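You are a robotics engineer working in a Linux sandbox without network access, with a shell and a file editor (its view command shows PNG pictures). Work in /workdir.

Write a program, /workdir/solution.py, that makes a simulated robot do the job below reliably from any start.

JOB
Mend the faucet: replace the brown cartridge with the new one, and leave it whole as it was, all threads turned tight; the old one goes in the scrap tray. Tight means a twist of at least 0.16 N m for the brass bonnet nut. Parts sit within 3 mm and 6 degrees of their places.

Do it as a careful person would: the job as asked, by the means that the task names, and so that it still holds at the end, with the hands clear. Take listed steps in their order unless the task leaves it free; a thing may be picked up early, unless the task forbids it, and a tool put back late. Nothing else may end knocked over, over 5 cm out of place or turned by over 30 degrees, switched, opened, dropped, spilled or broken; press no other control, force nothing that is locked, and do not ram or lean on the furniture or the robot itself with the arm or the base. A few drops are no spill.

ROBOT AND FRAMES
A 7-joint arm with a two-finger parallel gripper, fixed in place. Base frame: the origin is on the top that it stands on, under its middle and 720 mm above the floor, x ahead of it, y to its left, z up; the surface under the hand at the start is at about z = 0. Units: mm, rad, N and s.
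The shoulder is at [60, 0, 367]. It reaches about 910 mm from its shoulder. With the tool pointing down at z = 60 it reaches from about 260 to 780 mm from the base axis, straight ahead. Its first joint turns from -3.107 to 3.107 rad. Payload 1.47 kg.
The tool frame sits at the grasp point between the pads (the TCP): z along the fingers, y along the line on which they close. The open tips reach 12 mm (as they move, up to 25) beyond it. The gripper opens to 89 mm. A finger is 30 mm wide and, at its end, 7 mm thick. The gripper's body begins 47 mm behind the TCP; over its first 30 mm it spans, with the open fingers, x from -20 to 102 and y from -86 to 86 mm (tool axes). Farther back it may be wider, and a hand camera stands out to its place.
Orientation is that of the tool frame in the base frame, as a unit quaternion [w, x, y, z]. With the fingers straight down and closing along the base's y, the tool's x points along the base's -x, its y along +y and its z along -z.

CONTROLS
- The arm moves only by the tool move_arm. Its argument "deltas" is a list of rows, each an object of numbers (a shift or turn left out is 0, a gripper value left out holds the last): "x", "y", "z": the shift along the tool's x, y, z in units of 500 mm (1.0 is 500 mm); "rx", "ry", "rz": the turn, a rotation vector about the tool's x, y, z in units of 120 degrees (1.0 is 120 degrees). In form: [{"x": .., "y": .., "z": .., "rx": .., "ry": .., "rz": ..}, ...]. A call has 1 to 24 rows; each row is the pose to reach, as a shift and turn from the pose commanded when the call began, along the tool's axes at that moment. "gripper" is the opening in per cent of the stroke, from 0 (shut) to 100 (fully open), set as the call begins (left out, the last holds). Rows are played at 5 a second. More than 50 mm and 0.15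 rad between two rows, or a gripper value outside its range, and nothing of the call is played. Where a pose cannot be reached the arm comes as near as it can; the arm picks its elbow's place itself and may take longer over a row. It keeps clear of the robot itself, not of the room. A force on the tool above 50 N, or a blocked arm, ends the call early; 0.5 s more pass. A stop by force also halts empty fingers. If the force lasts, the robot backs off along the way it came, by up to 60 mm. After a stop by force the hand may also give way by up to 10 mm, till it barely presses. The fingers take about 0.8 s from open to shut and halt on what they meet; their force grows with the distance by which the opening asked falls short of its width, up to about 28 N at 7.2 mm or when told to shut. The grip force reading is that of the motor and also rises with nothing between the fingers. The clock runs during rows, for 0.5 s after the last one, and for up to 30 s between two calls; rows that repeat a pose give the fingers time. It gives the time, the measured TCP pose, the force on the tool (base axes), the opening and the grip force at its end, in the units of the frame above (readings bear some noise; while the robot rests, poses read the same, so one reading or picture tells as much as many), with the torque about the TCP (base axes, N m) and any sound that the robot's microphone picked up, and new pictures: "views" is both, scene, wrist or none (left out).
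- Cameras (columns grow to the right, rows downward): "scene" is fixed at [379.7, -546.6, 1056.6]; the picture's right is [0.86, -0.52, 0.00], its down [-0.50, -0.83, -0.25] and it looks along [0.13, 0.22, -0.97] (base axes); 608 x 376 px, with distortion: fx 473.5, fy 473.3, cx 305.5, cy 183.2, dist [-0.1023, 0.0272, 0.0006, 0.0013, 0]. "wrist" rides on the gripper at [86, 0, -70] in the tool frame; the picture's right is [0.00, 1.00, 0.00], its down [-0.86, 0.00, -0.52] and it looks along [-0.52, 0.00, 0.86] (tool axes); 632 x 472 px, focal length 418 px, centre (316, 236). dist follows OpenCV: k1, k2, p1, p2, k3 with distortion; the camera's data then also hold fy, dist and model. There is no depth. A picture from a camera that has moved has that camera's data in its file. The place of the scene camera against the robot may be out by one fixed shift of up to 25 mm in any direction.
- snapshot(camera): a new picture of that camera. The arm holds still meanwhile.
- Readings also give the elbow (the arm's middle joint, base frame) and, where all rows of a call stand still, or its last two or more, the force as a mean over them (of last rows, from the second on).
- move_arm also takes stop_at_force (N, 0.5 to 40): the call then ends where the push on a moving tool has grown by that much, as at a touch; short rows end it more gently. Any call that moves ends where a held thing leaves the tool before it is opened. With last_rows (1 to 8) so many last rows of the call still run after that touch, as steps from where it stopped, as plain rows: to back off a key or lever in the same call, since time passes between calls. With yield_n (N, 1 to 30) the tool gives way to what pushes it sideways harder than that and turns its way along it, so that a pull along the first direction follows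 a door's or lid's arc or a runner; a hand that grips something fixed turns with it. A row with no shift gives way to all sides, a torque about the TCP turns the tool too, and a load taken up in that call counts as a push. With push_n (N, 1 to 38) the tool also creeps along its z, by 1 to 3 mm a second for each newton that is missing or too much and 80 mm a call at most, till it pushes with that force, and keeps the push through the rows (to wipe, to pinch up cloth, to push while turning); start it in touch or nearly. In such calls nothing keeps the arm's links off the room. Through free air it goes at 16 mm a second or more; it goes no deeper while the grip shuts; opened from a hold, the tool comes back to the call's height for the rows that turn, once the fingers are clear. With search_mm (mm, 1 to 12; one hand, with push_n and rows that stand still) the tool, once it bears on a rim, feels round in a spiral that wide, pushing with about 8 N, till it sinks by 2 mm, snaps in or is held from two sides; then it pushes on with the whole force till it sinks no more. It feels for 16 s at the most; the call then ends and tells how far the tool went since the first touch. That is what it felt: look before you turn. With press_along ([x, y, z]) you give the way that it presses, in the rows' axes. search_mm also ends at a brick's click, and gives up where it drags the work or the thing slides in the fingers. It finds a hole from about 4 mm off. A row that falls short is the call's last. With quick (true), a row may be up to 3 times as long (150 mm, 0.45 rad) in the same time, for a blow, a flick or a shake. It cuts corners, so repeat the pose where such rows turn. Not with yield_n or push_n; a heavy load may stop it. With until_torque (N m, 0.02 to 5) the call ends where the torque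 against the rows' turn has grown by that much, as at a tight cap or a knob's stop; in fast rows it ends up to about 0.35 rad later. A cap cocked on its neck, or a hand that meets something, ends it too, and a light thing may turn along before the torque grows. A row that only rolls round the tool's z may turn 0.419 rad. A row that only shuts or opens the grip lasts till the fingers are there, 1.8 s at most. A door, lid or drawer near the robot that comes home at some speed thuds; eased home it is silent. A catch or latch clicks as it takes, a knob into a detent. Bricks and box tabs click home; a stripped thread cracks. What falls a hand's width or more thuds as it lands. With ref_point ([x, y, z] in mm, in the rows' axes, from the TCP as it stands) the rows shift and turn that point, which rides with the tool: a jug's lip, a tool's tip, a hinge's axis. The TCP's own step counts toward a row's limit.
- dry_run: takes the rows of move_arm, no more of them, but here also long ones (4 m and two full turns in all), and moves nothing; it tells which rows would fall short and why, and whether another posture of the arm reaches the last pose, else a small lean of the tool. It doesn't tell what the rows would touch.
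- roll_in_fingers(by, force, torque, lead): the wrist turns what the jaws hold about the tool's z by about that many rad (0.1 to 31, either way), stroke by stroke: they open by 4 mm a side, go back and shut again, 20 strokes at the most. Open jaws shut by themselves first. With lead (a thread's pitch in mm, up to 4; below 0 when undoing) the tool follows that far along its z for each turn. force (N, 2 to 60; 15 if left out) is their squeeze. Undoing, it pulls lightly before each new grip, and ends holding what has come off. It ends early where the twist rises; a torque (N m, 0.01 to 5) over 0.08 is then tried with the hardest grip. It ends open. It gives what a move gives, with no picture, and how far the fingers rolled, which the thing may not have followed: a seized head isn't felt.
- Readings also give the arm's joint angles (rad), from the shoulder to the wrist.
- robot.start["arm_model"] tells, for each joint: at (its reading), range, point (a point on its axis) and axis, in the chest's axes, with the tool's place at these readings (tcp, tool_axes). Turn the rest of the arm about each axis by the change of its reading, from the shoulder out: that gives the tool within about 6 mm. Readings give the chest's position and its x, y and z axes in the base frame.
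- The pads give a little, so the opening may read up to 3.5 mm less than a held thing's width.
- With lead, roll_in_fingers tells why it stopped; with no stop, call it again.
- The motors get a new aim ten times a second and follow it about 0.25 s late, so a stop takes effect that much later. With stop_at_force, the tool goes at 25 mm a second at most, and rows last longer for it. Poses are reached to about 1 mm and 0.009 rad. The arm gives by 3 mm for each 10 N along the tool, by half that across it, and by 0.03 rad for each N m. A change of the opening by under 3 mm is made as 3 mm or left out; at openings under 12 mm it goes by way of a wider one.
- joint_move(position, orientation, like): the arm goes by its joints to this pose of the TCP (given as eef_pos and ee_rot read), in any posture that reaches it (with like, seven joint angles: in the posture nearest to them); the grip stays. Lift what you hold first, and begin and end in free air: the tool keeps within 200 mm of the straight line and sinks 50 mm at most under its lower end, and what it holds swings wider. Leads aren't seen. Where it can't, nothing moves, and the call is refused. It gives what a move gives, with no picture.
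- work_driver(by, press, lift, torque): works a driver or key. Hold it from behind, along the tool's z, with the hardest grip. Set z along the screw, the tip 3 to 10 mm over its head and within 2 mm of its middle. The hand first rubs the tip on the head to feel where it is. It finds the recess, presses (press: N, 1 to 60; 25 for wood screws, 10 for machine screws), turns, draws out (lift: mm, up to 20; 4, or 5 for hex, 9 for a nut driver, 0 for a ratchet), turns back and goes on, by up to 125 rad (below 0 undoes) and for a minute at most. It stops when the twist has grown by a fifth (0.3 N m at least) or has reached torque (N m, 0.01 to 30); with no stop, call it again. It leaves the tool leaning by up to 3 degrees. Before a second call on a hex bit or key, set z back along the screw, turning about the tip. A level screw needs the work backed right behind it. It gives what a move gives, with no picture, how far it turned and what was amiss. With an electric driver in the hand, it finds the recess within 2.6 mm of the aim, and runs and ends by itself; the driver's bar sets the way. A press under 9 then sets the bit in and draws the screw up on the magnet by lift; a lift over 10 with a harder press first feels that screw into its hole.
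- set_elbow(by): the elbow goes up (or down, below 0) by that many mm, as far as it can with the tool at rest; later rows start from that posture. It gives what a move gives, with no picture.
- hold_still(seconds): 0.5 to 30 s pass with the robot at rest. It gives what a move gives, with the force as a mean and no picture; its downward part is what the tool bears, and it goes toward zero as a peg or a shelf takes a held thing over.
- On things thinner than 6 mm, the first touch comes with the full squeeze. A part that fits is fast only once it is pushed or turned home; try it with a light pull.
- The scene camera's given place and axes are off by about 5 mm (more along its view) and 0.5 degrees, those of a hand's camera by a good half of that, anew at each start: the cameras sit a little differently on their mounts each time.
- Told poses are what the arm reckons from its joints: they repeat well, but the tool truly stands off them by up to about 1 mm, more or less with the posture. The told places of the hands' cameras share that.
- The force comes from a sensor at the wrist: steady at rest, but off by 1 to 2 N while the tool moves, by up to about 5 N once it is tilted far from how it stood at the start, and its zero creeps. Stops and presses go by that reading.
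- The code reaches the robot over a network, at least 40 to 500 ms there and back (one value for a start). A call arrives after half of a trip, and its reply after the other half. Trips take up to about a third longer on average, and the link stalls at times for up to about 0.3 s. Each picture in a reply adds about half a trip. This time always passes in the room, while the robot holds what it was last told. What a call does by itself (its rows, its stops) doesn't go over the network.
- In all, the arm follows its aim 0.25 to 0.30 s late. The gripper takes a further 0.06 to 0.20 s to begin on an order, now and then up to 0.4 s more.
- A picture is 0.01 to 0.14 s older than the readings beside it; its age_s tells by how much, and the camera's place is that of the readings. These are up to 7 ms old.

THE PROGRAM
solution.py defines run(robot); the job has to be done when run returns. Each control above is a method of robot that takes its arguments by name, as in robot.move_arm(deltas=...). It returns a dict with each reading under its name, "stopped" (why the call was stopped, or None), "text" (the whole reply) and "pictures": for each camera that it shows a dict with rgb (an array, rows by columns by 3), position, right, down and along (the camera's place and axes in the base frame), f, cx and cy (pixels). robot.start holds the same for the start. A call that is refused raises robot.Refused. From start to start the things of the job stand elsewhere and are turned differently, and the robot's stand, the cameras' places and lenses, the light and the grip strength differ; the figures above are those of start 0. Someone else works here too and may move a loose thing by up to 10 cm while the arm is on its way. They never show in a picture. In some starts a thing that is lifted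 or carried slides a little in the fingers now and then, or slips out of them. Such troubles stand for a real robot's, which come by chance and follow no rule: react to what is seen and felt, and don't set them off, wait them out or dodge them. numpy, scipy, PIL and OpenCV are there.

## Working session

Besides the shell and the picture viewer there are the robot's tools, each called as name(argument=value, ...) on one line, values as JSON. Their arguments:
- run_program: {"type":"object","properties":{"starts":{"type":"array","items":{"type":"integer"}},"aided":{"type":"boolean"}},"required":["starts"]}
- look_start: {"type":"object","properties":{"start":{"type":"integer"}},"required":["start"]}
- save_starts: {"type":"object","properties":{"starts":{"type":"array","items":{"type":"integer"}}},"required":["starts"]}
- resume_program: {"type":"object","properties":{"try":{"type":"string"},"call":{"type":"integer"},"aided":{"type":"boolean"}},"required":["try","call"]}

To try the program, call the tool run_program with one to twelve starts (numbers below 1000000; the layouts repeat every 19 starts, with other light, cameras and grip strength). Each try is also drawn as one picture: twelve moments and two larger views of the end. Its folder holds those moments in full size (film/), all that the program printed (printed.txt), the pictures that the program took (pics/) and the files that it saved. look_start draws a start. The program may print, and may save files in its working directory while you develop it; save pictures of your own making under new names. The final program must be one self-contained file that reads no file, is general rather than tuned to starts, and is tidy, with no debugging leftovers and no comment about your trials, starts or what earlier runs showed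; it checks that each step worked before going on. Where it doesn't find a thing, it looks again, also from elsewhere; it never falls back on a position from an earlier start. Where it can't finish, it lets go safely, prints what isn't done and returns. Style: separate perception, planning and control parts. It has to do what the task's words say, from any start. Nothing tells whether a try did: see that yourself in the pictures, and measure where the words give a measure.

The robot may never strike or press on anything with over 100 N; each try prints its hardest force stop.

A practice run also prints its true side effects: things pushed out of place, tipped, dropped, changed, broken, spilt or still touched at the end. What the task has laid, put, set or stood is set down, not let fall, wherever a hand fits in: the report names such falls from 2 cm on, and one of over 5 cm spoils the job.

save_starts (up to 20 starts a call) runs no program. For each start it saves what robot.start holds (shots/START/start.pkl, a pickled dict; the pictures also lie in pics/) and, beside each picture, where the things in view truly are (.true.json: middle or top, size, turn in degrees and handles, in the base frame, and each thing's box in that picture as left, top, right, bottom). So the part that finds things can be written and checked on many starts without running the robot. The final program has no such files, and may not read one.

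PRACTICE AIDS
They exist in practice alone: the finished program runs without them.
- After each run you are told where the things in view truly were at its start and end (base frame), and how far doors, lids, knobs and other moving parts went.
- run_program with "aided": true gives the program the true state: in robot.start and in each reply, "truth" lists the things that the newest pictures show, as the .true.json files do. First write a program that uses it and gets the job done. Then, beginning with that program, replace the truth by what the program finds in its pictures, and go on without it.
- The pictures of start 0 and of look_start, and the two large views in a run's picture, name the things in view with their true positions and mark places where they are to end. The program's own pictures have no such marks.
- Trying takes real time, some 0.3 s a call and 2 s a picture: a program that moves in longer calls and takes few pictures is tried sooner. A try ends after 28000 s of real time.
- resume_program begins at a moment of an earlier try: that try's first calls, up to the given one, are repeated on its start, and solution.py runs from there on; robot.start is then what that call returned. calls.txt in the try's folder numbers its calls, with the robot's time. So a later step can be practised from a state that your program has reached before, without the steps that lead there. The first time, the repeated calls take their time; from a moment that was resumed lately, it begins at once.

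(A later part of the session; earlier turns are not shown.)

```bash
cd /workdir/dev && cat p3_plan.py
```

```text
# ======================================================================================
# Planning: poses of the hand
# ======================================================================================

CLEAR_Z = 105.0         # above every loose thing, wherever it may stand
HOVER_Z = 236.0         # the TCP's height for looking at the faucet
OVERVIEW = 430.0        # the camera's distance for a wide look
BACK_LEAN = -0.6        # from this lean, the hand can tip a fallen part up by a quarter turn
STEEP_LEAN = 0.85       # beyond this, the hand must point to a side, or the wrist flips over


def hand_points(opening):
    """Points on the outside of the hand, in the tool frame."""
    tip, half = tip_reach(opening), opening / 2
    points = [[x, side * (half + out), z] for side in (-1, 1) for x in (-15, 0, 15)
              for out, z in ((0, tip), (7, tip), (0, tip - 18), (11, tip - 18), (22, tip - 35), (32, -35), (40, -50))]
    points += [[x, y, -50] for x in (-22, 0, 22) for y in (-40, -20, 0, 20, 40)]
    points += [[x, y, z] for x in (45, 65, 85, 105) for y in (-45, -22, 0, 22, 45) for z in (-47, -85)]
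    points += [[118, y, z] for y in (-45, 0, 45) for z in (-75, -120)]
    points += [[50 * math.cos(a), 62 * math.sin(a), z] for z in (-85, -130, -180, -240, -300) for a in np.arange(12) * math.pi / 6]
    return np.array(points, float)


def stretch(place, axes):
    """The distance from the shoulder to the wrist at this pose of the TCP."""
    finger = axes[:, 2]
    knee = place - HAND_LENGTH * finger
    outward = at(toward(bearing(knee)), 0)
    return np.linalg.norm(knee - 76.0 * unit(outward - finger * (outward @ finger)) - SHOULDER)


def cramped(place, axes):
    """Whether the wrist would come too near the robot's own body."""
    return radius(place - HAND_LENGTH * axes[:, 2]) < 215.0


def slant(axes):
    """The fingers' angle from straight down."""
    return math.acos(min(-axes[2, 2], 1.0))


def steep(axes):
    return slant(axes) > STEEP_LEAN


def twist(place, axes):
    """How far the hand is turned from its most natural heading."""
    return abs(wrap(heading_and_lean(axes)[0] - bearing(place)))


def reachable(place, axes):
    return stretch(place, axes) < FULL_STRETCH and not cramped(place, axes) and twist(place, axes) < ROLL_LIMIT


def drawn_in(place, axes):
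    """The pose, brought toward the robot as far as its reach demands."""
    while stretch(place, axes) > FULL_STRETCH + 2.0 and radius(place) > 400.0:
        place = place - at(2.0 * toward(bearing(place)), 0.0)
    return place, axes


def headings(xy, step, span):
    """Headings of the hand at a place, the most natural first."""
    count = int(span / step + 1e-6)
    return [bearing(xy) + step * i for i in sorted(range(-count, count + 1), key=abs)]


def viewpoint(xy):
    """TCP and axes for a wide look at a place on the mat, or None if there is no such pose."""
    for lean in (TOP_DOWN_LEAN, 0.3, 0.75, 0.0, 0.95):
        for heading in headings(xy, 0.5, 1.5):
            axes = hand_axes(heading, lean)
            place = at(xy, MAT_Z) - axes @ (CAMERA_PLACE + OVERVIEW * CAMERA_SIGHT)
            if reachable(place, axes):
                return at(place, max(place[2], 320.0)), axes
    return None


@dataclass
class Grip:
    place: np.ndarray
    axes: np.ndarray
    width: float
    square: bool = False    # as fitting the part needs it


def grip_on(tip, axes, width, square=False):
    return Grip(tip - tip_reach(width) * axes[:, 2], axes, width, square)


def square_grip(part, pose, heading):
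    """Straight from above on a standing part."""
    return grip_on(pose.point(part.tip_height), hand_axes(heading), part.grip_width, True)


def loose_grip(part, pose, axes):
    """A grip with the hand at any slant, which will do for moving a part."""
    middle = pose.point(part.height / 2)
    if abs(axes[:, 1] @ pose.up) > 0.7:
        return grip_on(middle + 7.0 * UP, axes, part.height)
    floor = middle[2] - (part.width if pose.quarters == 1 else part.height) / 2
    corner = math.copysign(FINGER_HALF, axes[2, 0]) * axes[:, 0]        # from a tip's lower corner to its middle
    if part in (RING, WASHER):
        return grip_on(at(middle, floor + 1.0) + corner, axes, part.width)
    if part is LEVER and pose.quarters == 2:
        return grip_on(pose.point(10.5), axes, part.width)
    tip = pose.point(min(23.7, 0.62 * part.height)) + 10.0 * axes[:, 2]
    sunk = floor + 1.5 + corner[2] + (part.opening / 2 + 7.0) * abs(axes[2, 1]) - tip[2]
    return grip_on(tip + max(sunk, 0.0) * axes[:, 2] / axes[2, 2], axes, part.width)


def arm_grips(pose):
    """Grips on the lever's arm."""
    for out, turn, lean in itertools.product((38.0, 60.0), (0.0, math.pi), (0.0, 0.35, -0.35)):
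        floor = pose.point(LEVER.height / 2)[2] - (LEVER.width if pose.quarters == 1 else LEVER.height) / 2
        tip = at(pose.place([out, 0.0, 18.5]), floor + 1.5 + FINGER_HALF * abs(math.sin(lean)))
        yield grip_on(tip, hand_axes(heading_of(pose.front) + turn, lean), 5.0 if pose.quarters == 1 else 15.4)


def righting_grips(part, pose):
    """The grips from which a fallen part can be tipped up by a quarter turn."""
    along, lean = lengthwise(part, pose), BACK_LEAN
    if part is LEVER:
        choice, lean = [along - math.pi / 2, along + math.pi / 2], -0.3 if pose.quarters == 2 else 0.0
    else:
        choice = headings(pose.foot, 0.2, 2.2) if along is None else [along]
    return [loose_grip(part, pose, hand_axes(heading, lean)) for heading in choice]


def moving_grips(part, pose):
    """All other grips, for a part that is hemmed in or far away."""
    along = lengthwise(part, pose)
    choice = headings(pose.foot, 0.2, 2.4) if along is None else [along, along + math.pi]
    banks = (0.0, 0.3, -0.3) if pose.quarters == 1 else (0.0,)
    slants = [hand_axes(*angles) for angles in itertools.product(choice, (0.0, 0.3, 0.5, 0.65, 0.8, -0.3, BACK_LEAN), banks)]
    if pose.quarters == 1 and part.height < part.opening:
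        slants = [hand_axes(along + math.pi / 2), hand_axes(along - math.pi / 2)] + slants * (part is not LEVER)
    return [loose_grip(part, pose, axes) for axes in slants] + list(arm_grips(pose) if part is LEVER else ())


def upright_lean(held):
    """The hand's lean at which a part, lying at `held` in the tool frame, is upright."""
    return math.atan2(held.up[0], -held.up[2])


def righting_turn(part, held):
    """The turn of the hand, from pointing down, at which a held part comes to rest as upright as can be."""
    if abs(held.up[1]) > 0.7:       # held by its ends: the lever, banked, tips onto its foot when it is let go
        return spin([-math.copysign(1.0, held.up[1]) * (part is LEVER), 0, 0])
    leans = (wrap(upright_lean(held) + k * math.pi / 2) for k in (0, -1, 1, 2))
    return spin([0, next(min(lean, 1.05) for lean in leans if -0.65 < lean < 1.36), 0])


def setting_down(part, held, xy, floor, axes):
    """The place of the TCP at which a held part just touches a level surface, with its middle over `xy`."""
    pose = held.moved(axes, np.zeros(3))
    lowest = min(pose.foot[2], pose.point(part.height)[2]) - part.width / 2 * math.sin(pose.tilt)
    return at(xy[:2] - pose.point(part.height / 2)[:2], floor - lowest)


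def sweep(start, end, step, turn_step, wrist_roll=0.0):
    """Poses along a straight line, with the wrist rolling the way round that its last joint allows."""
    (p0, axes0), (p1, axes1) = start, end
    (h0, lean0), (h1, lean1) = heading_and_lean(axes0), heading_and_lean(axes1)
    turn = wrap(h1 - h0)
    if abs(turn) > 0.05:
        wound = wrap(h0 - bearing(p0) + wrist_roll) - wrist_roll
        turn = wrap(bearing(p1) - bearing(p0)) + wrap(h1 - bearing(p1)) - wound
    askew0, askew1 = (Rotation.from_matrix(hand_axes(*heading_and_lean(axes)).T @ axes).as_rotvec() for axes in (axes0, axes1))
    angle = math.hypot(turn, lean1 - lean0) + np.linalg.norm(askew1 - askew0)
    count = max(1, math.ceil(max(np.linalg.norm(p1 - p0) / step, angle / turn_step)))
    return [(p0 + (p1 - p0) * t, hand_axes(h0 + turn * t, lean0 + (lean1 - lean0) * t) @ spin(askew0 + (askew1 - askew0) * t))
            for t in np.linspace(0, 1, count + 1)]


def legs(start, goals, step, turn_step, wrist_roll):
    """The poses on the way to each of several goals in turn."""
    for goal in goals:
        if np.linalg.norm(goal[0] - start[0]) > 0.3 or not np.allclose(goal[1], start[1], atol=0.006):
            yield sweep(start, goal, step, turn_step, wrist_roll)[1:]
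            if abs(wrap(heading_and_lean(goal[1])[0] - heading_and_lean(start[1])[0])) > 0.05:
                wrist_roll = 0.0
            start = goal


def route(start, end, wrist_roll):
    """Goals that lead from one pose to another: straight, or with the hand upright where a lean would hinder the arm."""
    way = sweep(start, end, 20.0, 0.2, wrist_roll)
    if len(way) < 4 or not any(cramped(place, axes) or steep(axes) for place, axes in way):
        return [end]
    return [(place, hand_axes(heading_and_lean(axes)[0])) for place, axes in (start, end)] + [end]


def next_peck(misses):
    """Where to try for a hole next, from the (aimed, reached) offsets at which the part stood on a rim."""
    cells = level_grid(4.0, 0.25)[:, :2]
    belief = (1 + ((cells / [1.3, 0.9]) ** 2).sum(axis=1)) ** -2.0
    for miss in misses:
        for offset, doubt in zip(miss, (0.3, 0.85)):
            belief *= 1 - doubt * np.exp(-(np.linalg.norm(cells - offset, axis=1) / 0.65) ** 4)
    chance = np.exp(-0.5 * (np.linalg.norm(cells[:, None] - cells, axis=2) / 0.5) ** 2) @ belief
    return cells[chance.argmax()]


# ======================================================================================
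# Planning: what stands where
# ======================================================================================

def footprint(part, pose):
    top = max(pose.foot[2], pose.point(part.height)[2]) + part.width / 2 * math.sin(pose.tilt)
    blocks = [bar(pose.foot, pose.point(part.height), part.width / 2, top)]
    if part is LEVER:
        blocks.append(bar(pose.foot, pose.foot + pose.front * (LEVER_LENGTH - 8), 11.0, top))
    return blocks


class Bench:
    """The known places of all things, and the poses of the hand that keep clear of them."""

    def __init__(self, mat, plate, tray):
        self.mat = mat                  # its heading points away from the instruction card
        self.plate = plate              # its heading points along the spout
        self.tray = tray
        self.stack = [OLD, WASHER, NUT, RING, DOME, LEVER]
        self.loose = {}                 # part: the pose in which it rests
        self.doubted = []               # places where a close look did not show the part expected
        self.bumps = []                 # blocks for things that were felt and not seen
        self.axis_on_plate = np.zeros(2)
        self.stem_on_plate = standing((0, 0), 0.0)
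        self.facing = 0.0               # the hand's heading at the faucet, against the spout's

    @property
    def axis(self):
        return self.plate.place(self.axis_on_plate)

    @property
    def work_heading(self):
        return self.plate.heading + self.facing

    def choose_facing(self):
        self.facing = 0.0 if abs(wrap(self.plate.heading - bearing(self.axis))) < 1.8 else math.pi

    def seat(self, part):
        return standing(self.axis, part.seat_z, self.plate.heading)

    def stem_at(self, z):
        stem = self.stem_on_plate.moved(self.plate.pose.axes, self.plate.pose.foot)
        return stem.point((z - stem.foot[2]) / stem.up[2])[:2]

    def floor(self, xy):
        """The height of the surface at a place."""
        for slab, z in ((self.plate, PLATE_TOP_Z), (self.tray, TRAY_FLOOR_Z), (self.mat, MAT_Z)):
            if slab.outside(xy) < 0:
                return z
        return 0.0

    def faucet(self):
        blocks = [post(self.axis, 28.0, COLLAR_Z), bar(self.axis, self.axis + 108.0 * toward(self.plate.heading), 13.0, 92.0)]
        return blocks + [block for part in self.stack for block in footprint(part, self.seat(part))]

    def strewn(self, but=None):
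        return [block for part, pose in self.loose.items() if part is not but for block in footprint(part, pose)]

    def obstacles(self, but=None):
        return [self.plate, self.tray] + self.faucet() + self.strewn(but) + self.bumps

    def may_show(self, part, point, eye):
        """Whether a place is on the table, free for a part, and not hidden by the faucet."""
        sight = point + np.arange(0.0, 200.0, 5.0)[:, None] * unit(eye - point)
        return (self.mat.outside(point) < 110.0 and self.surround_gap(at(point, 0.0)) > -10.0
                and all(block.gap(sight).min() > 0 for block in self.faucet())
                and all(block.outside(point) > 0 for block in self.strewn(part))
                and sum(apart(point, place) < 12.0 for place in self.doubted) < 2)

    def surround_gap(self, points):
        """Distance to the leaning card behind the mat and to whatever stands beyond its far end."""
        local = self.mat.local(points)
        behind = -local[..., 0] - MAT_HALF[0] - 12.0
        card = np.maximum(points[..., 2] * 0.454 - behind * 0.891, points[..., 2] - 268.0)
        far = -np.sign(self.mat.local(SHOULDER)[1]) * local[..., 1] - MAT_HALF[1]
        rim = np.maximum(5.0 - far, points[..., 2] - 62.0)
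        heap = np.maximum(35.0 - far, points[..., 2] - 120.0)
        return np.minimum(card, np.minimum(rim, heap))

    def gap(self, points, blocks):
        return float(min(self.surround_gap(points).min(), *(block.gap(points).min() for block in blocks)))

    def clear_height(self, poses, points):
        """The lowest TCP height at which points of the tool frame are above everything, at all these poses."""
        swept = np.vstack([points @ axes.T + at(place, 0) for place, axes in poses])
        blocks, height = self.obstacles(), CLEAR_Z - swept[:, 2].min()
        while height < 420.0 and self.gap(swept + height * UP, blocks) < 12.0:
            height += 5.0
        return height

    def useful_grips(self, part, pose):
        """The grips that bring a loose part nearer to being fitted."""
        if pose.quarters:
            return righting_grips(part, pose) if part is not OLD else []
        choice = [heading_of(pose.front) + self.facing] if part is LEVER else headings(pose.foot, 0.2, 2.2)
        return [square_grip(part, pose, heading) for heading in choice]

    def choose_grip(self, part, pose):
        """The best grip on a loose part by its use and by the room that the hand has, or None if it is out of reach."""
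        blocks, hand, options = self.obstacles(part), hand_points(part.opening), []
        for grips, worth in ((self.useful_grips(part, pose), 50.0), (moving_grips(part, pose), 0.0)):
            for grip in grips:
                if reachable(grip.place, grip.axes):
                    room = min(self.gap(hand @ grip.axes.T + grip.place, blocks), 20.0)
                    merit = room + 3.0 * min(room - 3.0, 0) - 2.0 * twist(grip.place, grip.axes) - 20.0 * slant(grip.axes)
                    options.append((merit + worth * (room > 3.0), grip))
        return max(options, key=lambda option: option[0])[1] if options else None

    def choose_spot(self, part, held, near):
        """TCP and axes for setting a held part down on a free place of the mat, as upright as can be; or None."""
        turn, blocks = righting_turn(part, held), self.obstacles(part)
        spots = self.mat.place(grid([1, 0, 0], [0, 1, 0], (105, 345), 15.0)[:, :2])
        free = np.min([block.outside(spots) for block in blocks], axis=0) - part.width / 2
        cost = np.linalg.norm(spots - near[:2], axis=1) + 8.0 * np.maximum(55.0 - free, 0)
        hand = hand_points(part.opening)
        best = (math.inf, None)
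        for i in np.argsort(cost):
            if cost[i] > best[0]:
                break
            if free[i] < 15.0 or not 275.0 < radius(spots[i]) < 660.0:
                continue
            for heading in headings(spots[i], 0.4, 2.0):
                axes = hand_axes(heading) @ turn
                if steep(axes) and abs(wrap(heading_of(axes[:, 2]) - bearing(spots[i]))) < 1.1:
                    continue
                place = setting_down(part, held, spots[i], MAT_Z, axes)
                pose = held.moved(axes, place)
                next_grips = self.useful_grips(part, pose) or [Grip(place, axes, 0.0)]
                again = min(next_grips, key=lambda grip: twist(grip.place, grip.axes))
                if (reachable(place, axes) and reachable(again.place, again.axes)
                        and self.mat.outside(pose.place(part.boxes)).max() < -10.0):
                    points = np.vstack([hand @ axes.T + place, hand @ again.axes.T + again.place, *pose.place(part.boxes)])
                    room = self.gap(points, blocks)
                    total = cost[i] + 25.0 * max(28.0 - room, 0) + 10.0 * twist(place, axes)
                    if room > 5.0 and total < best[0]:
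                        best = (total, (place, axes))
        return best[1]

    def choose_tray_spot(self, held):
        """TCP and axes for setting the old cartridge down in the tray, or None if that is out of reach."""
        level = (upright_lean(held) + 0.6) % (math.pi / 2) - 0.6
        lying = abs(level - upright_lean(held)) > 1.0
        blocks, hand, options = self.faucet() + self.strewn(OLD), hand_points(OLD.opening), []
        along = [self.tray.heading, self.tray.heading + math.pi]
        for more, inward in ((0.0, 0.0), (0.0, 15.0), (0.15, 15.0), (0.3, 10.0), (0.45, 0.0), (0.6, 0.0)):
            xy = self.tray.middle - inward * toward(bearing(self.tray.middle))
            for heading in along if lying else headings(xy, 0.4, 1.6):
                axes = hand_axes(heading, level + more)
                place = setting_down(OLD, held, xy, TRAY_FLOOR_Z, axes)
                if reachable(place, axes):
                    room = min(self.gap(hand @ axes.T + place, blocks), 20.0)
                    options.append((room - 2.0 * twist(place, axes) - 40.0 * more - 0.1 * inward, place, axes))
        return max(options, key=lambda option: option[0])[1:] if options else None
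```

```bash
cd /workdir/dev && cat p4_arm.py p5_job.py
```

```text
# ======================================================================================
# Control: the arm
# ======================================================================================

class Mishap(Exception):
    """A step has failed; a fresh look and another try may mend that."""


def need(thing, complaint):
    if thing is None or (isinstance(thing, (bool, np.bool_)) and not thing):
        raise Mishap(complaint)
    return thing


class Arm:
    """Moves in base-frame poses, and keeps track of the pose that was commanded."""

    def __init__(self, robot):
        self.robot = robot
        self.mounting = np.zeros(6)                 # the wrist camera's true pose against the told one
        self.bias, self.looks = np.zeros(3), 0      # the TCP's reading against the place that the camera's data give
        self.idle_force = np.zeros(3)
        self.fell_short = False
        self.read(robot.start)
        self.resync()

    def read(self, reply):
        self.place = np.array(reply["eef_pos"], float) - self.bias
        w, x, y, z = reply["ee_rot"]
        self.axes = Rotation.from_quat([x, y, z, w]).as_matrix()
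        self.opening = float(reply["width"])
        upright = self.axes[2, 2] < -0.98           # only then does the last joint tell how far the hand is wound
        self.wrist_roll = float(reply["joint angles"][6]) if upright else 0.0
        self.flipped = reply["joint angles"][5] < -0.2 and self.axes[2, 2] < -0.8
        self.elbow = np.array(reply["elbow"], float)
        self.force = np.array(reply.get("mean force", reply["contact_force"]), float) - self.idle_force
        self.stopped = reply.get("stopped") or ""
        self.heard = str(reply.get("heard") or "")

    def resync(self):
        """Take the measured pose for the commanded one, which is not known after some calls."""
        self.aim, self.aim_axes, self.readings = self.place.copy(), self.axes.copy(), 0

    def learn(self):
        """Use a reading taken in free air: for the force's zero, and for the estimate of the commanded pose."""
        self.idle_force, self.force = self.idle_force + self.force, np.zeros(3)
        self.readings += 1
        gain = max(1.0 / self.readings, 0.25)
        self.aim = self.aim + gain * (self.place - self.aim)
        self.aim_axes = spin(gain * Rotation.from_matrix(self.axes @ self.aim_axes.T).as_rotvec()) @ self.aim_axes

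    def look(self):
        picture = self.robot.snapshot(camera="wrist")["pictures"]["wrist"]
        told = View(picture)
        axes = told.axes @ CAMERA_AXES.T
        place = told.place - axes @ CAMERA_PLACE
        self.looks += 1
        drift = (self.place - place) / min(self.looks, 12)
        self.bias, self.place, self.aim = self.bias + drift, self.place - drift, self.aim - drift
        return View(picture, (place, axes, self.opening), self.mounting)

    def row(self, place, axes):
        shift = self.aim_axes.T @ (place - self.aim) / 500.0
        turn = Rotation.from_matrix(self.aim_axes.T @ axes).as_rotvec() / math.radians(120)
        return dict(zip(("x", "y", "z", "rx", "ry", "rz"), map(float, [*shift, *turn])))

    def play(self, poses, opening=None, **options):
        """Run through poses; True if a touch that was asked for ended them early."""
        if opening is not None:
            options["gripper"] = float(np.clip(100.0 * opening / FULL_OPENING, 0, 100))
        for first in range(0, len(poses), 24):
            batch = poses[first:first + 24]
            reply = self.robot.move_arm(deltas=[self.row(*pose) for pose in batch], **options)
            self.read(reply)
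            options.pop("gripper", None)
            if "as much as was asked" in self.stopped:
                way = unit(batch[-1][0] - self.aim)
                self.aim = self.aim + way * ((self.place - self.aim) @ way)
                return True
            self.aim, self.aim_axes = batch[-1]
            if self.stopped or "out of reach" in reply["text"] and np.linalg.norm(self.place - self.aim) > 3.0:
                self.resync()
                self.fell_short = not self.stopped
                raise Mishap(self.stopped or "the arm fell short")
        return False

    def move(self, *goals, opening=None):
        """Go through free air, pausing at each goal."""
        start = (self.aim, self.aim_axes)
        poses = [pose for leg in legs(start, goals, 45.0, 0.14, self.wrist_roll) for pose in leg + leg[-1:]]
        if opening is not None and abs(opening - self.opening) > 1.5:
            poses += (poses or [start])[-1:] * (3 - len(poses))
        if poses:
            self.play(poses, opening)
            self.learn()

    def raise_elbow(self):
        """Bring the elbow back up if it has swung out to a side, where it could touch things."""
        wrist = self.place - HAND_LENGTH * self.axes[:, 2]
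        if abs((self.elbow - SHOULDER)[:2] @ toward(bearing(wrist) + math.pi / 2)) > 75.0:
            self.read(self.robot.set_elbow(by=300.0))

    def untangle(self):
        """Go up and take an easy posture, if the arm could not follow or its wrist has flipped over."""
        if not self.fell_short and not self.flipped:
            return
        with suppress(Mishap):
            self.lift(EASY_Z)
        heading = bearing(self.place)
        x, y, z, w = Rotation.from_matrix(hand_axes(heading)).as_quat().tolist()
        if self.place[2] > EASY_Z - 100.0:
            with suppress(self.robot.Refused):
                self.read(self.robot.joint_move(position=at(SHOULDER[:2] + EASY_RADIUS * toward(heading), EASY_Z).tolist(),
                                                orientation=[w, x, y, z], like=[heading, *EASY_POSTURE]))
                self.resync()
        self.fell_short = False

    def unwind(self):
        """Roll the wrist back if it is at the end of its range."""
        if abs(self.wrist_roll) > ROLL_LIMIT + 0.15:
            self.play([(self.aim, self.aim_axes @ spin([0, 0, -math.copysign(0.4, self.wrist_roll)]))] * 2)

    def shift(self, by, step=45.0, rest=0, **options):
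        """Move in a straight line, with the hand's axes just as they are."""
        by = np.asarray(by, float)
        count = max(1, math.ceil(np.linalg.norm(by) / step))
        poses = [(self.aim + by * (i + 1) / count, self.aim_axes) for i in range(count)]
        return self.play(poses + poses[-1:] * rest, **options)

    def wait(self, seconds, **options):
        self.shift([0, 0, 0], rest=round(5 * seconds), **options)

    def jaws(self, opening):
        self.wait(0.4 * (opening > 0), opening=opening)

    def lift(self, z):
        """Go up to a height, and inward as far as the reach demands."""
        if z > self.aim[2]:
            self.shift(drawn_in(at(self.aim, z), self.aim_axes)[0] - self.aim, step=22.0, rest=1)

    def sink(self, z, step, force=3.0):
        """Go down to a height unless something pushes back first; True at a touch."""
        return self.aim[2] > z and self.shift((z - self.aim[2]) * UP, step=step, stop_at_force=force)

    def strain(self, step, limit):
        """Push down or pull up in short steps, giving way to side loads, up to a force; yields how far each step got."""
        for _ in range(30):
            before = self.place[2]
            if abs(self.force[2]) > limit:
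                return
            self.shift(at(SIDE_GIVE * self.force[:2], step), rest=2)
            yield abs(self.place[2] - before)

    def relax(self):
        """End a push or a pull where the hand now is."""
        self.shift(self.place - self.aim, step=3.0, rest=1)

    def roll(self, **options):
        """Turn what is in the jaws; gives the angle."""
        reply = self.robot.roll_in_fingers(**options)
        self.read(reply)
        self.resync()
        return abs(float(reply.get("fingers rolled", 0.0)))


# ======================================================================================
# Control: looking, carrying and setting down
# ======================================================================================

class Handler:
    """Finds things, takes them and puts them down, and keeps the bench's record true."""

    def __init__(self, robot):
        self.robot = robot
        self.arm = Arm(robot)
        self.bench = None
        self.part = None                # what is in the hand,
        self.held = None                # its pose in the tool frame
        self.gripped = 0.0              # and the opening on it
        self.last_seen = {}
        self.strayed = set()            # parts that were lost once, and may have turned over

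    @property
    def load(self):
        """Boxes around the held part, in the tool frame."""
        return self.held.place(self.part.boxes) if self.part else []

    @property
    def carried(self):
        return self.held.moved(self.arm.axes, self.arm.place)

    def check_hold(self):
        if self.part and self.arm.opening < self.gripped - 3.0:
            raise Mishap("it slipped out of the fingers")

    def go(self, *goals, opening=None):
        self.arm.move(*goals, opening=opening)
        self.check_hold()

    def cross(self, place, axes, opening=None):
        """Go over everything to a pose, or to the lowest clear height above it."""
        arm = self.arm
        arm.untangle()
        start = (arm.aim, arm.aim_axes)
        way = route(start, (place, axes), arm.wrist_roll)
        end, height = place[2], max(place[2], arm.aim[2])
        if self.bench:
            points = np.vstack([hand_points(max(arm.opening, opening or 0.0)), *self.load])
            passed = [start, *itertools.chain(*legs(start, way, 20.0, 0.2, arm.wrist_roll))]
            end = max(end, self.bench.clear_height([(place, axes)], points))
            height = max(end, self.bench.clear_height(passed, points))
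        goals = [(at(arm.aim, max(height, arm.aim[2])), arm.aim_axes)]
        goals += [(at(xy, height), turned) for xy, turned in way] + [(at(place, end), axes)]
        arm.raise_elbow()
        self.go(*(drawn_in(*goal) for goal in goals), opening=opening)
        arm.raise_elbow()

    def rise(self):
        """Go straight up until hand and load are clear of everything."""
        arm = self.arm
        arm.unwind()
        arm.lift(self.bench.clear_height([(arm.aim, arm.aim_axes)], np.vstack([hand_points(arm.opening), *self.load])))
        self.check_hold()

    def overviews(self, places):
        """Wide looks at those of the places that the camera can get over."""
        for pose in filter(None, map(viewpoint, places)):
            self.cross(*pose)
            yield self.arm.look().past(self.load)

    def around(self, xy, distance):
        return [xy[:2] + distance * toward(self.bench.mat.heading + turn) for turn in np.array([1, 3, 5, 7]) * math.pi / 4]

    def find_faucet(self):
        """Look for the faucet again after it has been moved."""
        bench, views = self.bench, []
        for view in self.overviews([bench.axis] + self.around(bench.axis, 120.0)):
            views.append(view)
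            plate = find_plate(views, bench.mat)
            if plate and any(match(PLATE, refine(PLATE, plate.pose, [seen], [4, 4, 0, 0, 0, 0.04]), seen) > 0.4 for seen in views):
                plate.heading += math.pi * (abs(wrap(plate.heading - bench.plate.heading)) > math.pi / 2)
                bench.plate = plate.at_pose(refine(PLATE, plate.pose, views, [4, 4, 0, 0, 0, 0.04]))
                return
        raise Mishap("the faucet is not to be seen")

    def find_tray(self):
        bench, views = self.bench, []
        for view in self.overviews([bench.tray.middle] + self.around(bench.tray.middle, 120.0)):
            views.append(view)
            tray = find_tray(views, bench.tray.middle, 200.0)
            if tray:
                bench.tray = tray
                return view
        raise Mishap("the tray is not to be seen")

    def visit(self, opening=None):
        """Hover over the faucet and bring its place up to date; gives the picture."""
        bench = self.bench
        for _ in range(4):
            self.cross(at(bench.axis, HOVER_Z), hand_axes(bench.work_heading), opening)
            view = self.arm.look()
            plate = follow_plate(view.past(self.load), bench.plate)
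            if plate is None:
                self.find_faucet()
                continue
            moved = apart(plate.middle, bench.plate.middle)
            if self.part is None or moved > 1.5:
                bench.plate = plate
            if moved < 4.0:
                return view
        raise Mishap("the faucet's place stays unclear")

    def locate(self, part):
        """Find a part that is not where it should be: on the faucet, or anywhere on the table."""
        bench = self.bench
        self.strayed.add(part)
        near = self.last_seen.get(part, bench.mat.middle)
        stations = [bench.mat.place([x, y]) for x in (50.0, -50.0) for y in (-280.0, -95.0, 95.0, 280.0)]
        places = [near] + self.around(near, 110.0) + sorted(stations, key=lambda station: apart(station, near))
        for count, view in enumerate(self.overviews(places)):
            pose = search(part, view, bench)
            if pose:
                bench.loose[part] = pose
                return
            if count == 0 and find_on_axis(part, bench.seat(part), self.visit(), 45.0, 4.0)[1] > 0.45:
                break
        else:
            bench.doubted = []
            need(apart(near, bench.axis) < 60.0, "it is not to be seen")
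        bench.stack.append(part)

    def follow(self, view):
        """Note if the held part has slid or swung in the fingers; gives the slide."""
        place, axes, _ = view.hand
        before = self.held.moved(axes, place)
        after, _ = follow_in_hand(self.part, before, view)
        slide = before.foot[2] - after.foot[2]
        if abs(slide) > 2.2 or before.up @ after.up < math.cos(0.05):
            self.held = after.within(axes, place)
            return slide
        return 0.0

    def close_on(self, part, pose, grip):
        """Come down around a part and grip it."""
        arm = self.arm
        self.go((at(grip.place, arm.aim[2]), grip.axes))
        self.last_seen[part] = pose.foot
        if arm.sink(grip.place[2], 4.8, force=5.0):
            tips = [arm.place + arm.axes @ [0.0, side * (arm.opening / 2 + 4.0), tip_reach(arm.opening)] for side in (-1, 1)]
            self.bench.bumps += [post(tip, 6.0, tip[2]) for tip in tips]
            raise Mishap("the fingers met something on their way down")
        arm.jaws(0.0)
        self.forget(part)
        need(-2.5 < arm.opening - grip.width < 2.0, f"the jaws shut to {arm.opening:.0f} mm, not on it")
        if part is not LEVER and pose.quarters == 0:
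            pose = standing(pose.foot, pose.foot[2], heading_and_lean(arm.axes)[0])
        self.part, self.held, self.gripped = part, pose.within(arm.axes, arm.place), arm.opening
        if grip.square:
            self.held.foot[1] -= self.held.point(part.height / 2)[1]
        self.bench.doubted, self.bench.bumps = [], []
        view = arm.look()
        place, axes, _ = view.hand
        centred, score = centre_in_hand(part, self.held.moved(axes, place), view)
        if score > 0.4:
            self.held = centred.within(axes, place)

    def forget(self, part):
        self.bench.loose.pop(part, None)
        if part in self.bench.stack:
            self.bench.stack.remove(part)

    def release(self):
        part, self.part = self.part, None
        self.last_seen[part] = self.carried.foot
        banked = abs(self.arm.axes[2, 1]) > 0.5
        self.arm.jaws(self.gripped + 6.0 if banked else part.opening)

    def pick(self, part):
        """Take a loose part from where it rests; tells whether that grip will do for fitting it."""
        bench = self.bench
        for _ in range(4):
            guess = bench.loose[part]
            planned = need(bench.choose_grip(part, guess), "it is out of reach")
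            self.last_seen[part] = guess.foot
            self.cross(planned.place, planned.axes, part.opening)
            pose = self.look_at(part, guess)
            if np.linalg.norm(pose.foot - guess.foot) < 5.0:
                break
        else:
            raise Mishap("its place stays unclear")
        turn = spin(((lengthwise(part, pose) or 0.0) - (lengthwise(part, guess) or 0.0)) * UP)
        self.close_on(part, pose, replace(planned, place=pose.foot + turn @ (planned.place - guess.foot), axes=turn @ planned.axes))
        self.rise()
        return planned.square

    def look_at(self, part, guess):
        """Take a close look at a loose part, and note how it rests."""
        bench = self.bench
        self.forget(part)
        pose = find_resting(part, guess, self.arm.look(), part in self.strayed)
        if pose is None:
            bench.doubted.append(guess.point(part.height / 2))
            raise Mishap("it is not where it was")
        bench.loose[part] = pose
        return pose

    def set_down(self, place, axes, floor):
        """Lower the held part by touch, let go, and see how it rests."""
        arm, part, bench = self.arm, self.part, self.bench
        self.go((at(place, arm.aim[2]), axes))
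        touched = arm.sink(place[2] + 8.0, 4.8) or arm.sink(place[2] - 8.0, 2.5)
        self.check_hold()
        pose, height = self.carried, arm.place[2] - place[2]
        if height > 12.0:
            bench.bumps.append(post(pose.foot, 25.0, floor + height))
            raise Mishap("something is in its way")
        need(touched, "it found nothing to stand on")
        self.release()
        bench.loose[part] = at_rest(part, pose.axes, pose.point(part.height / 2), floor + np.clip(0.6 * height, -0.8, 0.8))
        if steep(axes):
            arm.shift(-30.0 * axes[:, 2], step=8.0)
        self.rise()
        if not steep(axes):
            self.look_at(part, bench.loose[part])

    def park(self):
        """Put the held part on a free place of the mat."""
        place, axes = need(self.bench.choose_spot(self.part, self.held, self.arm.place), "there is no free place for it")
        self.cross(place, axes)
        if not steep(axes):
            self.follow(self.arm.look())
            place, axes = need(self.bench.choose_spot(self.part, self.held, self.carried.point(self.part.height / 2)),
                               "there is no free place for it")
            self.cross(place, axes)
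        self.set_down(place, axes, MAT_Z)

    def recover(self, part):
        """After a mishap: get clear, and settle where the part is."""
        arm = self.arm
        arm.wait(1.0)
        if self.part and arm.opening < self.gripped - 3.0:
            self.last_seen[self.part], self.part = self.carried.foot, None
        if self.part is None:
            arm.jaws(max(part.opening, min(arm.opening + 12.0, FULL_OPENING)))
            self.rise()
            if part not in self.bench.stack and part not in self.bench.loose:
                self.locate(part)
```

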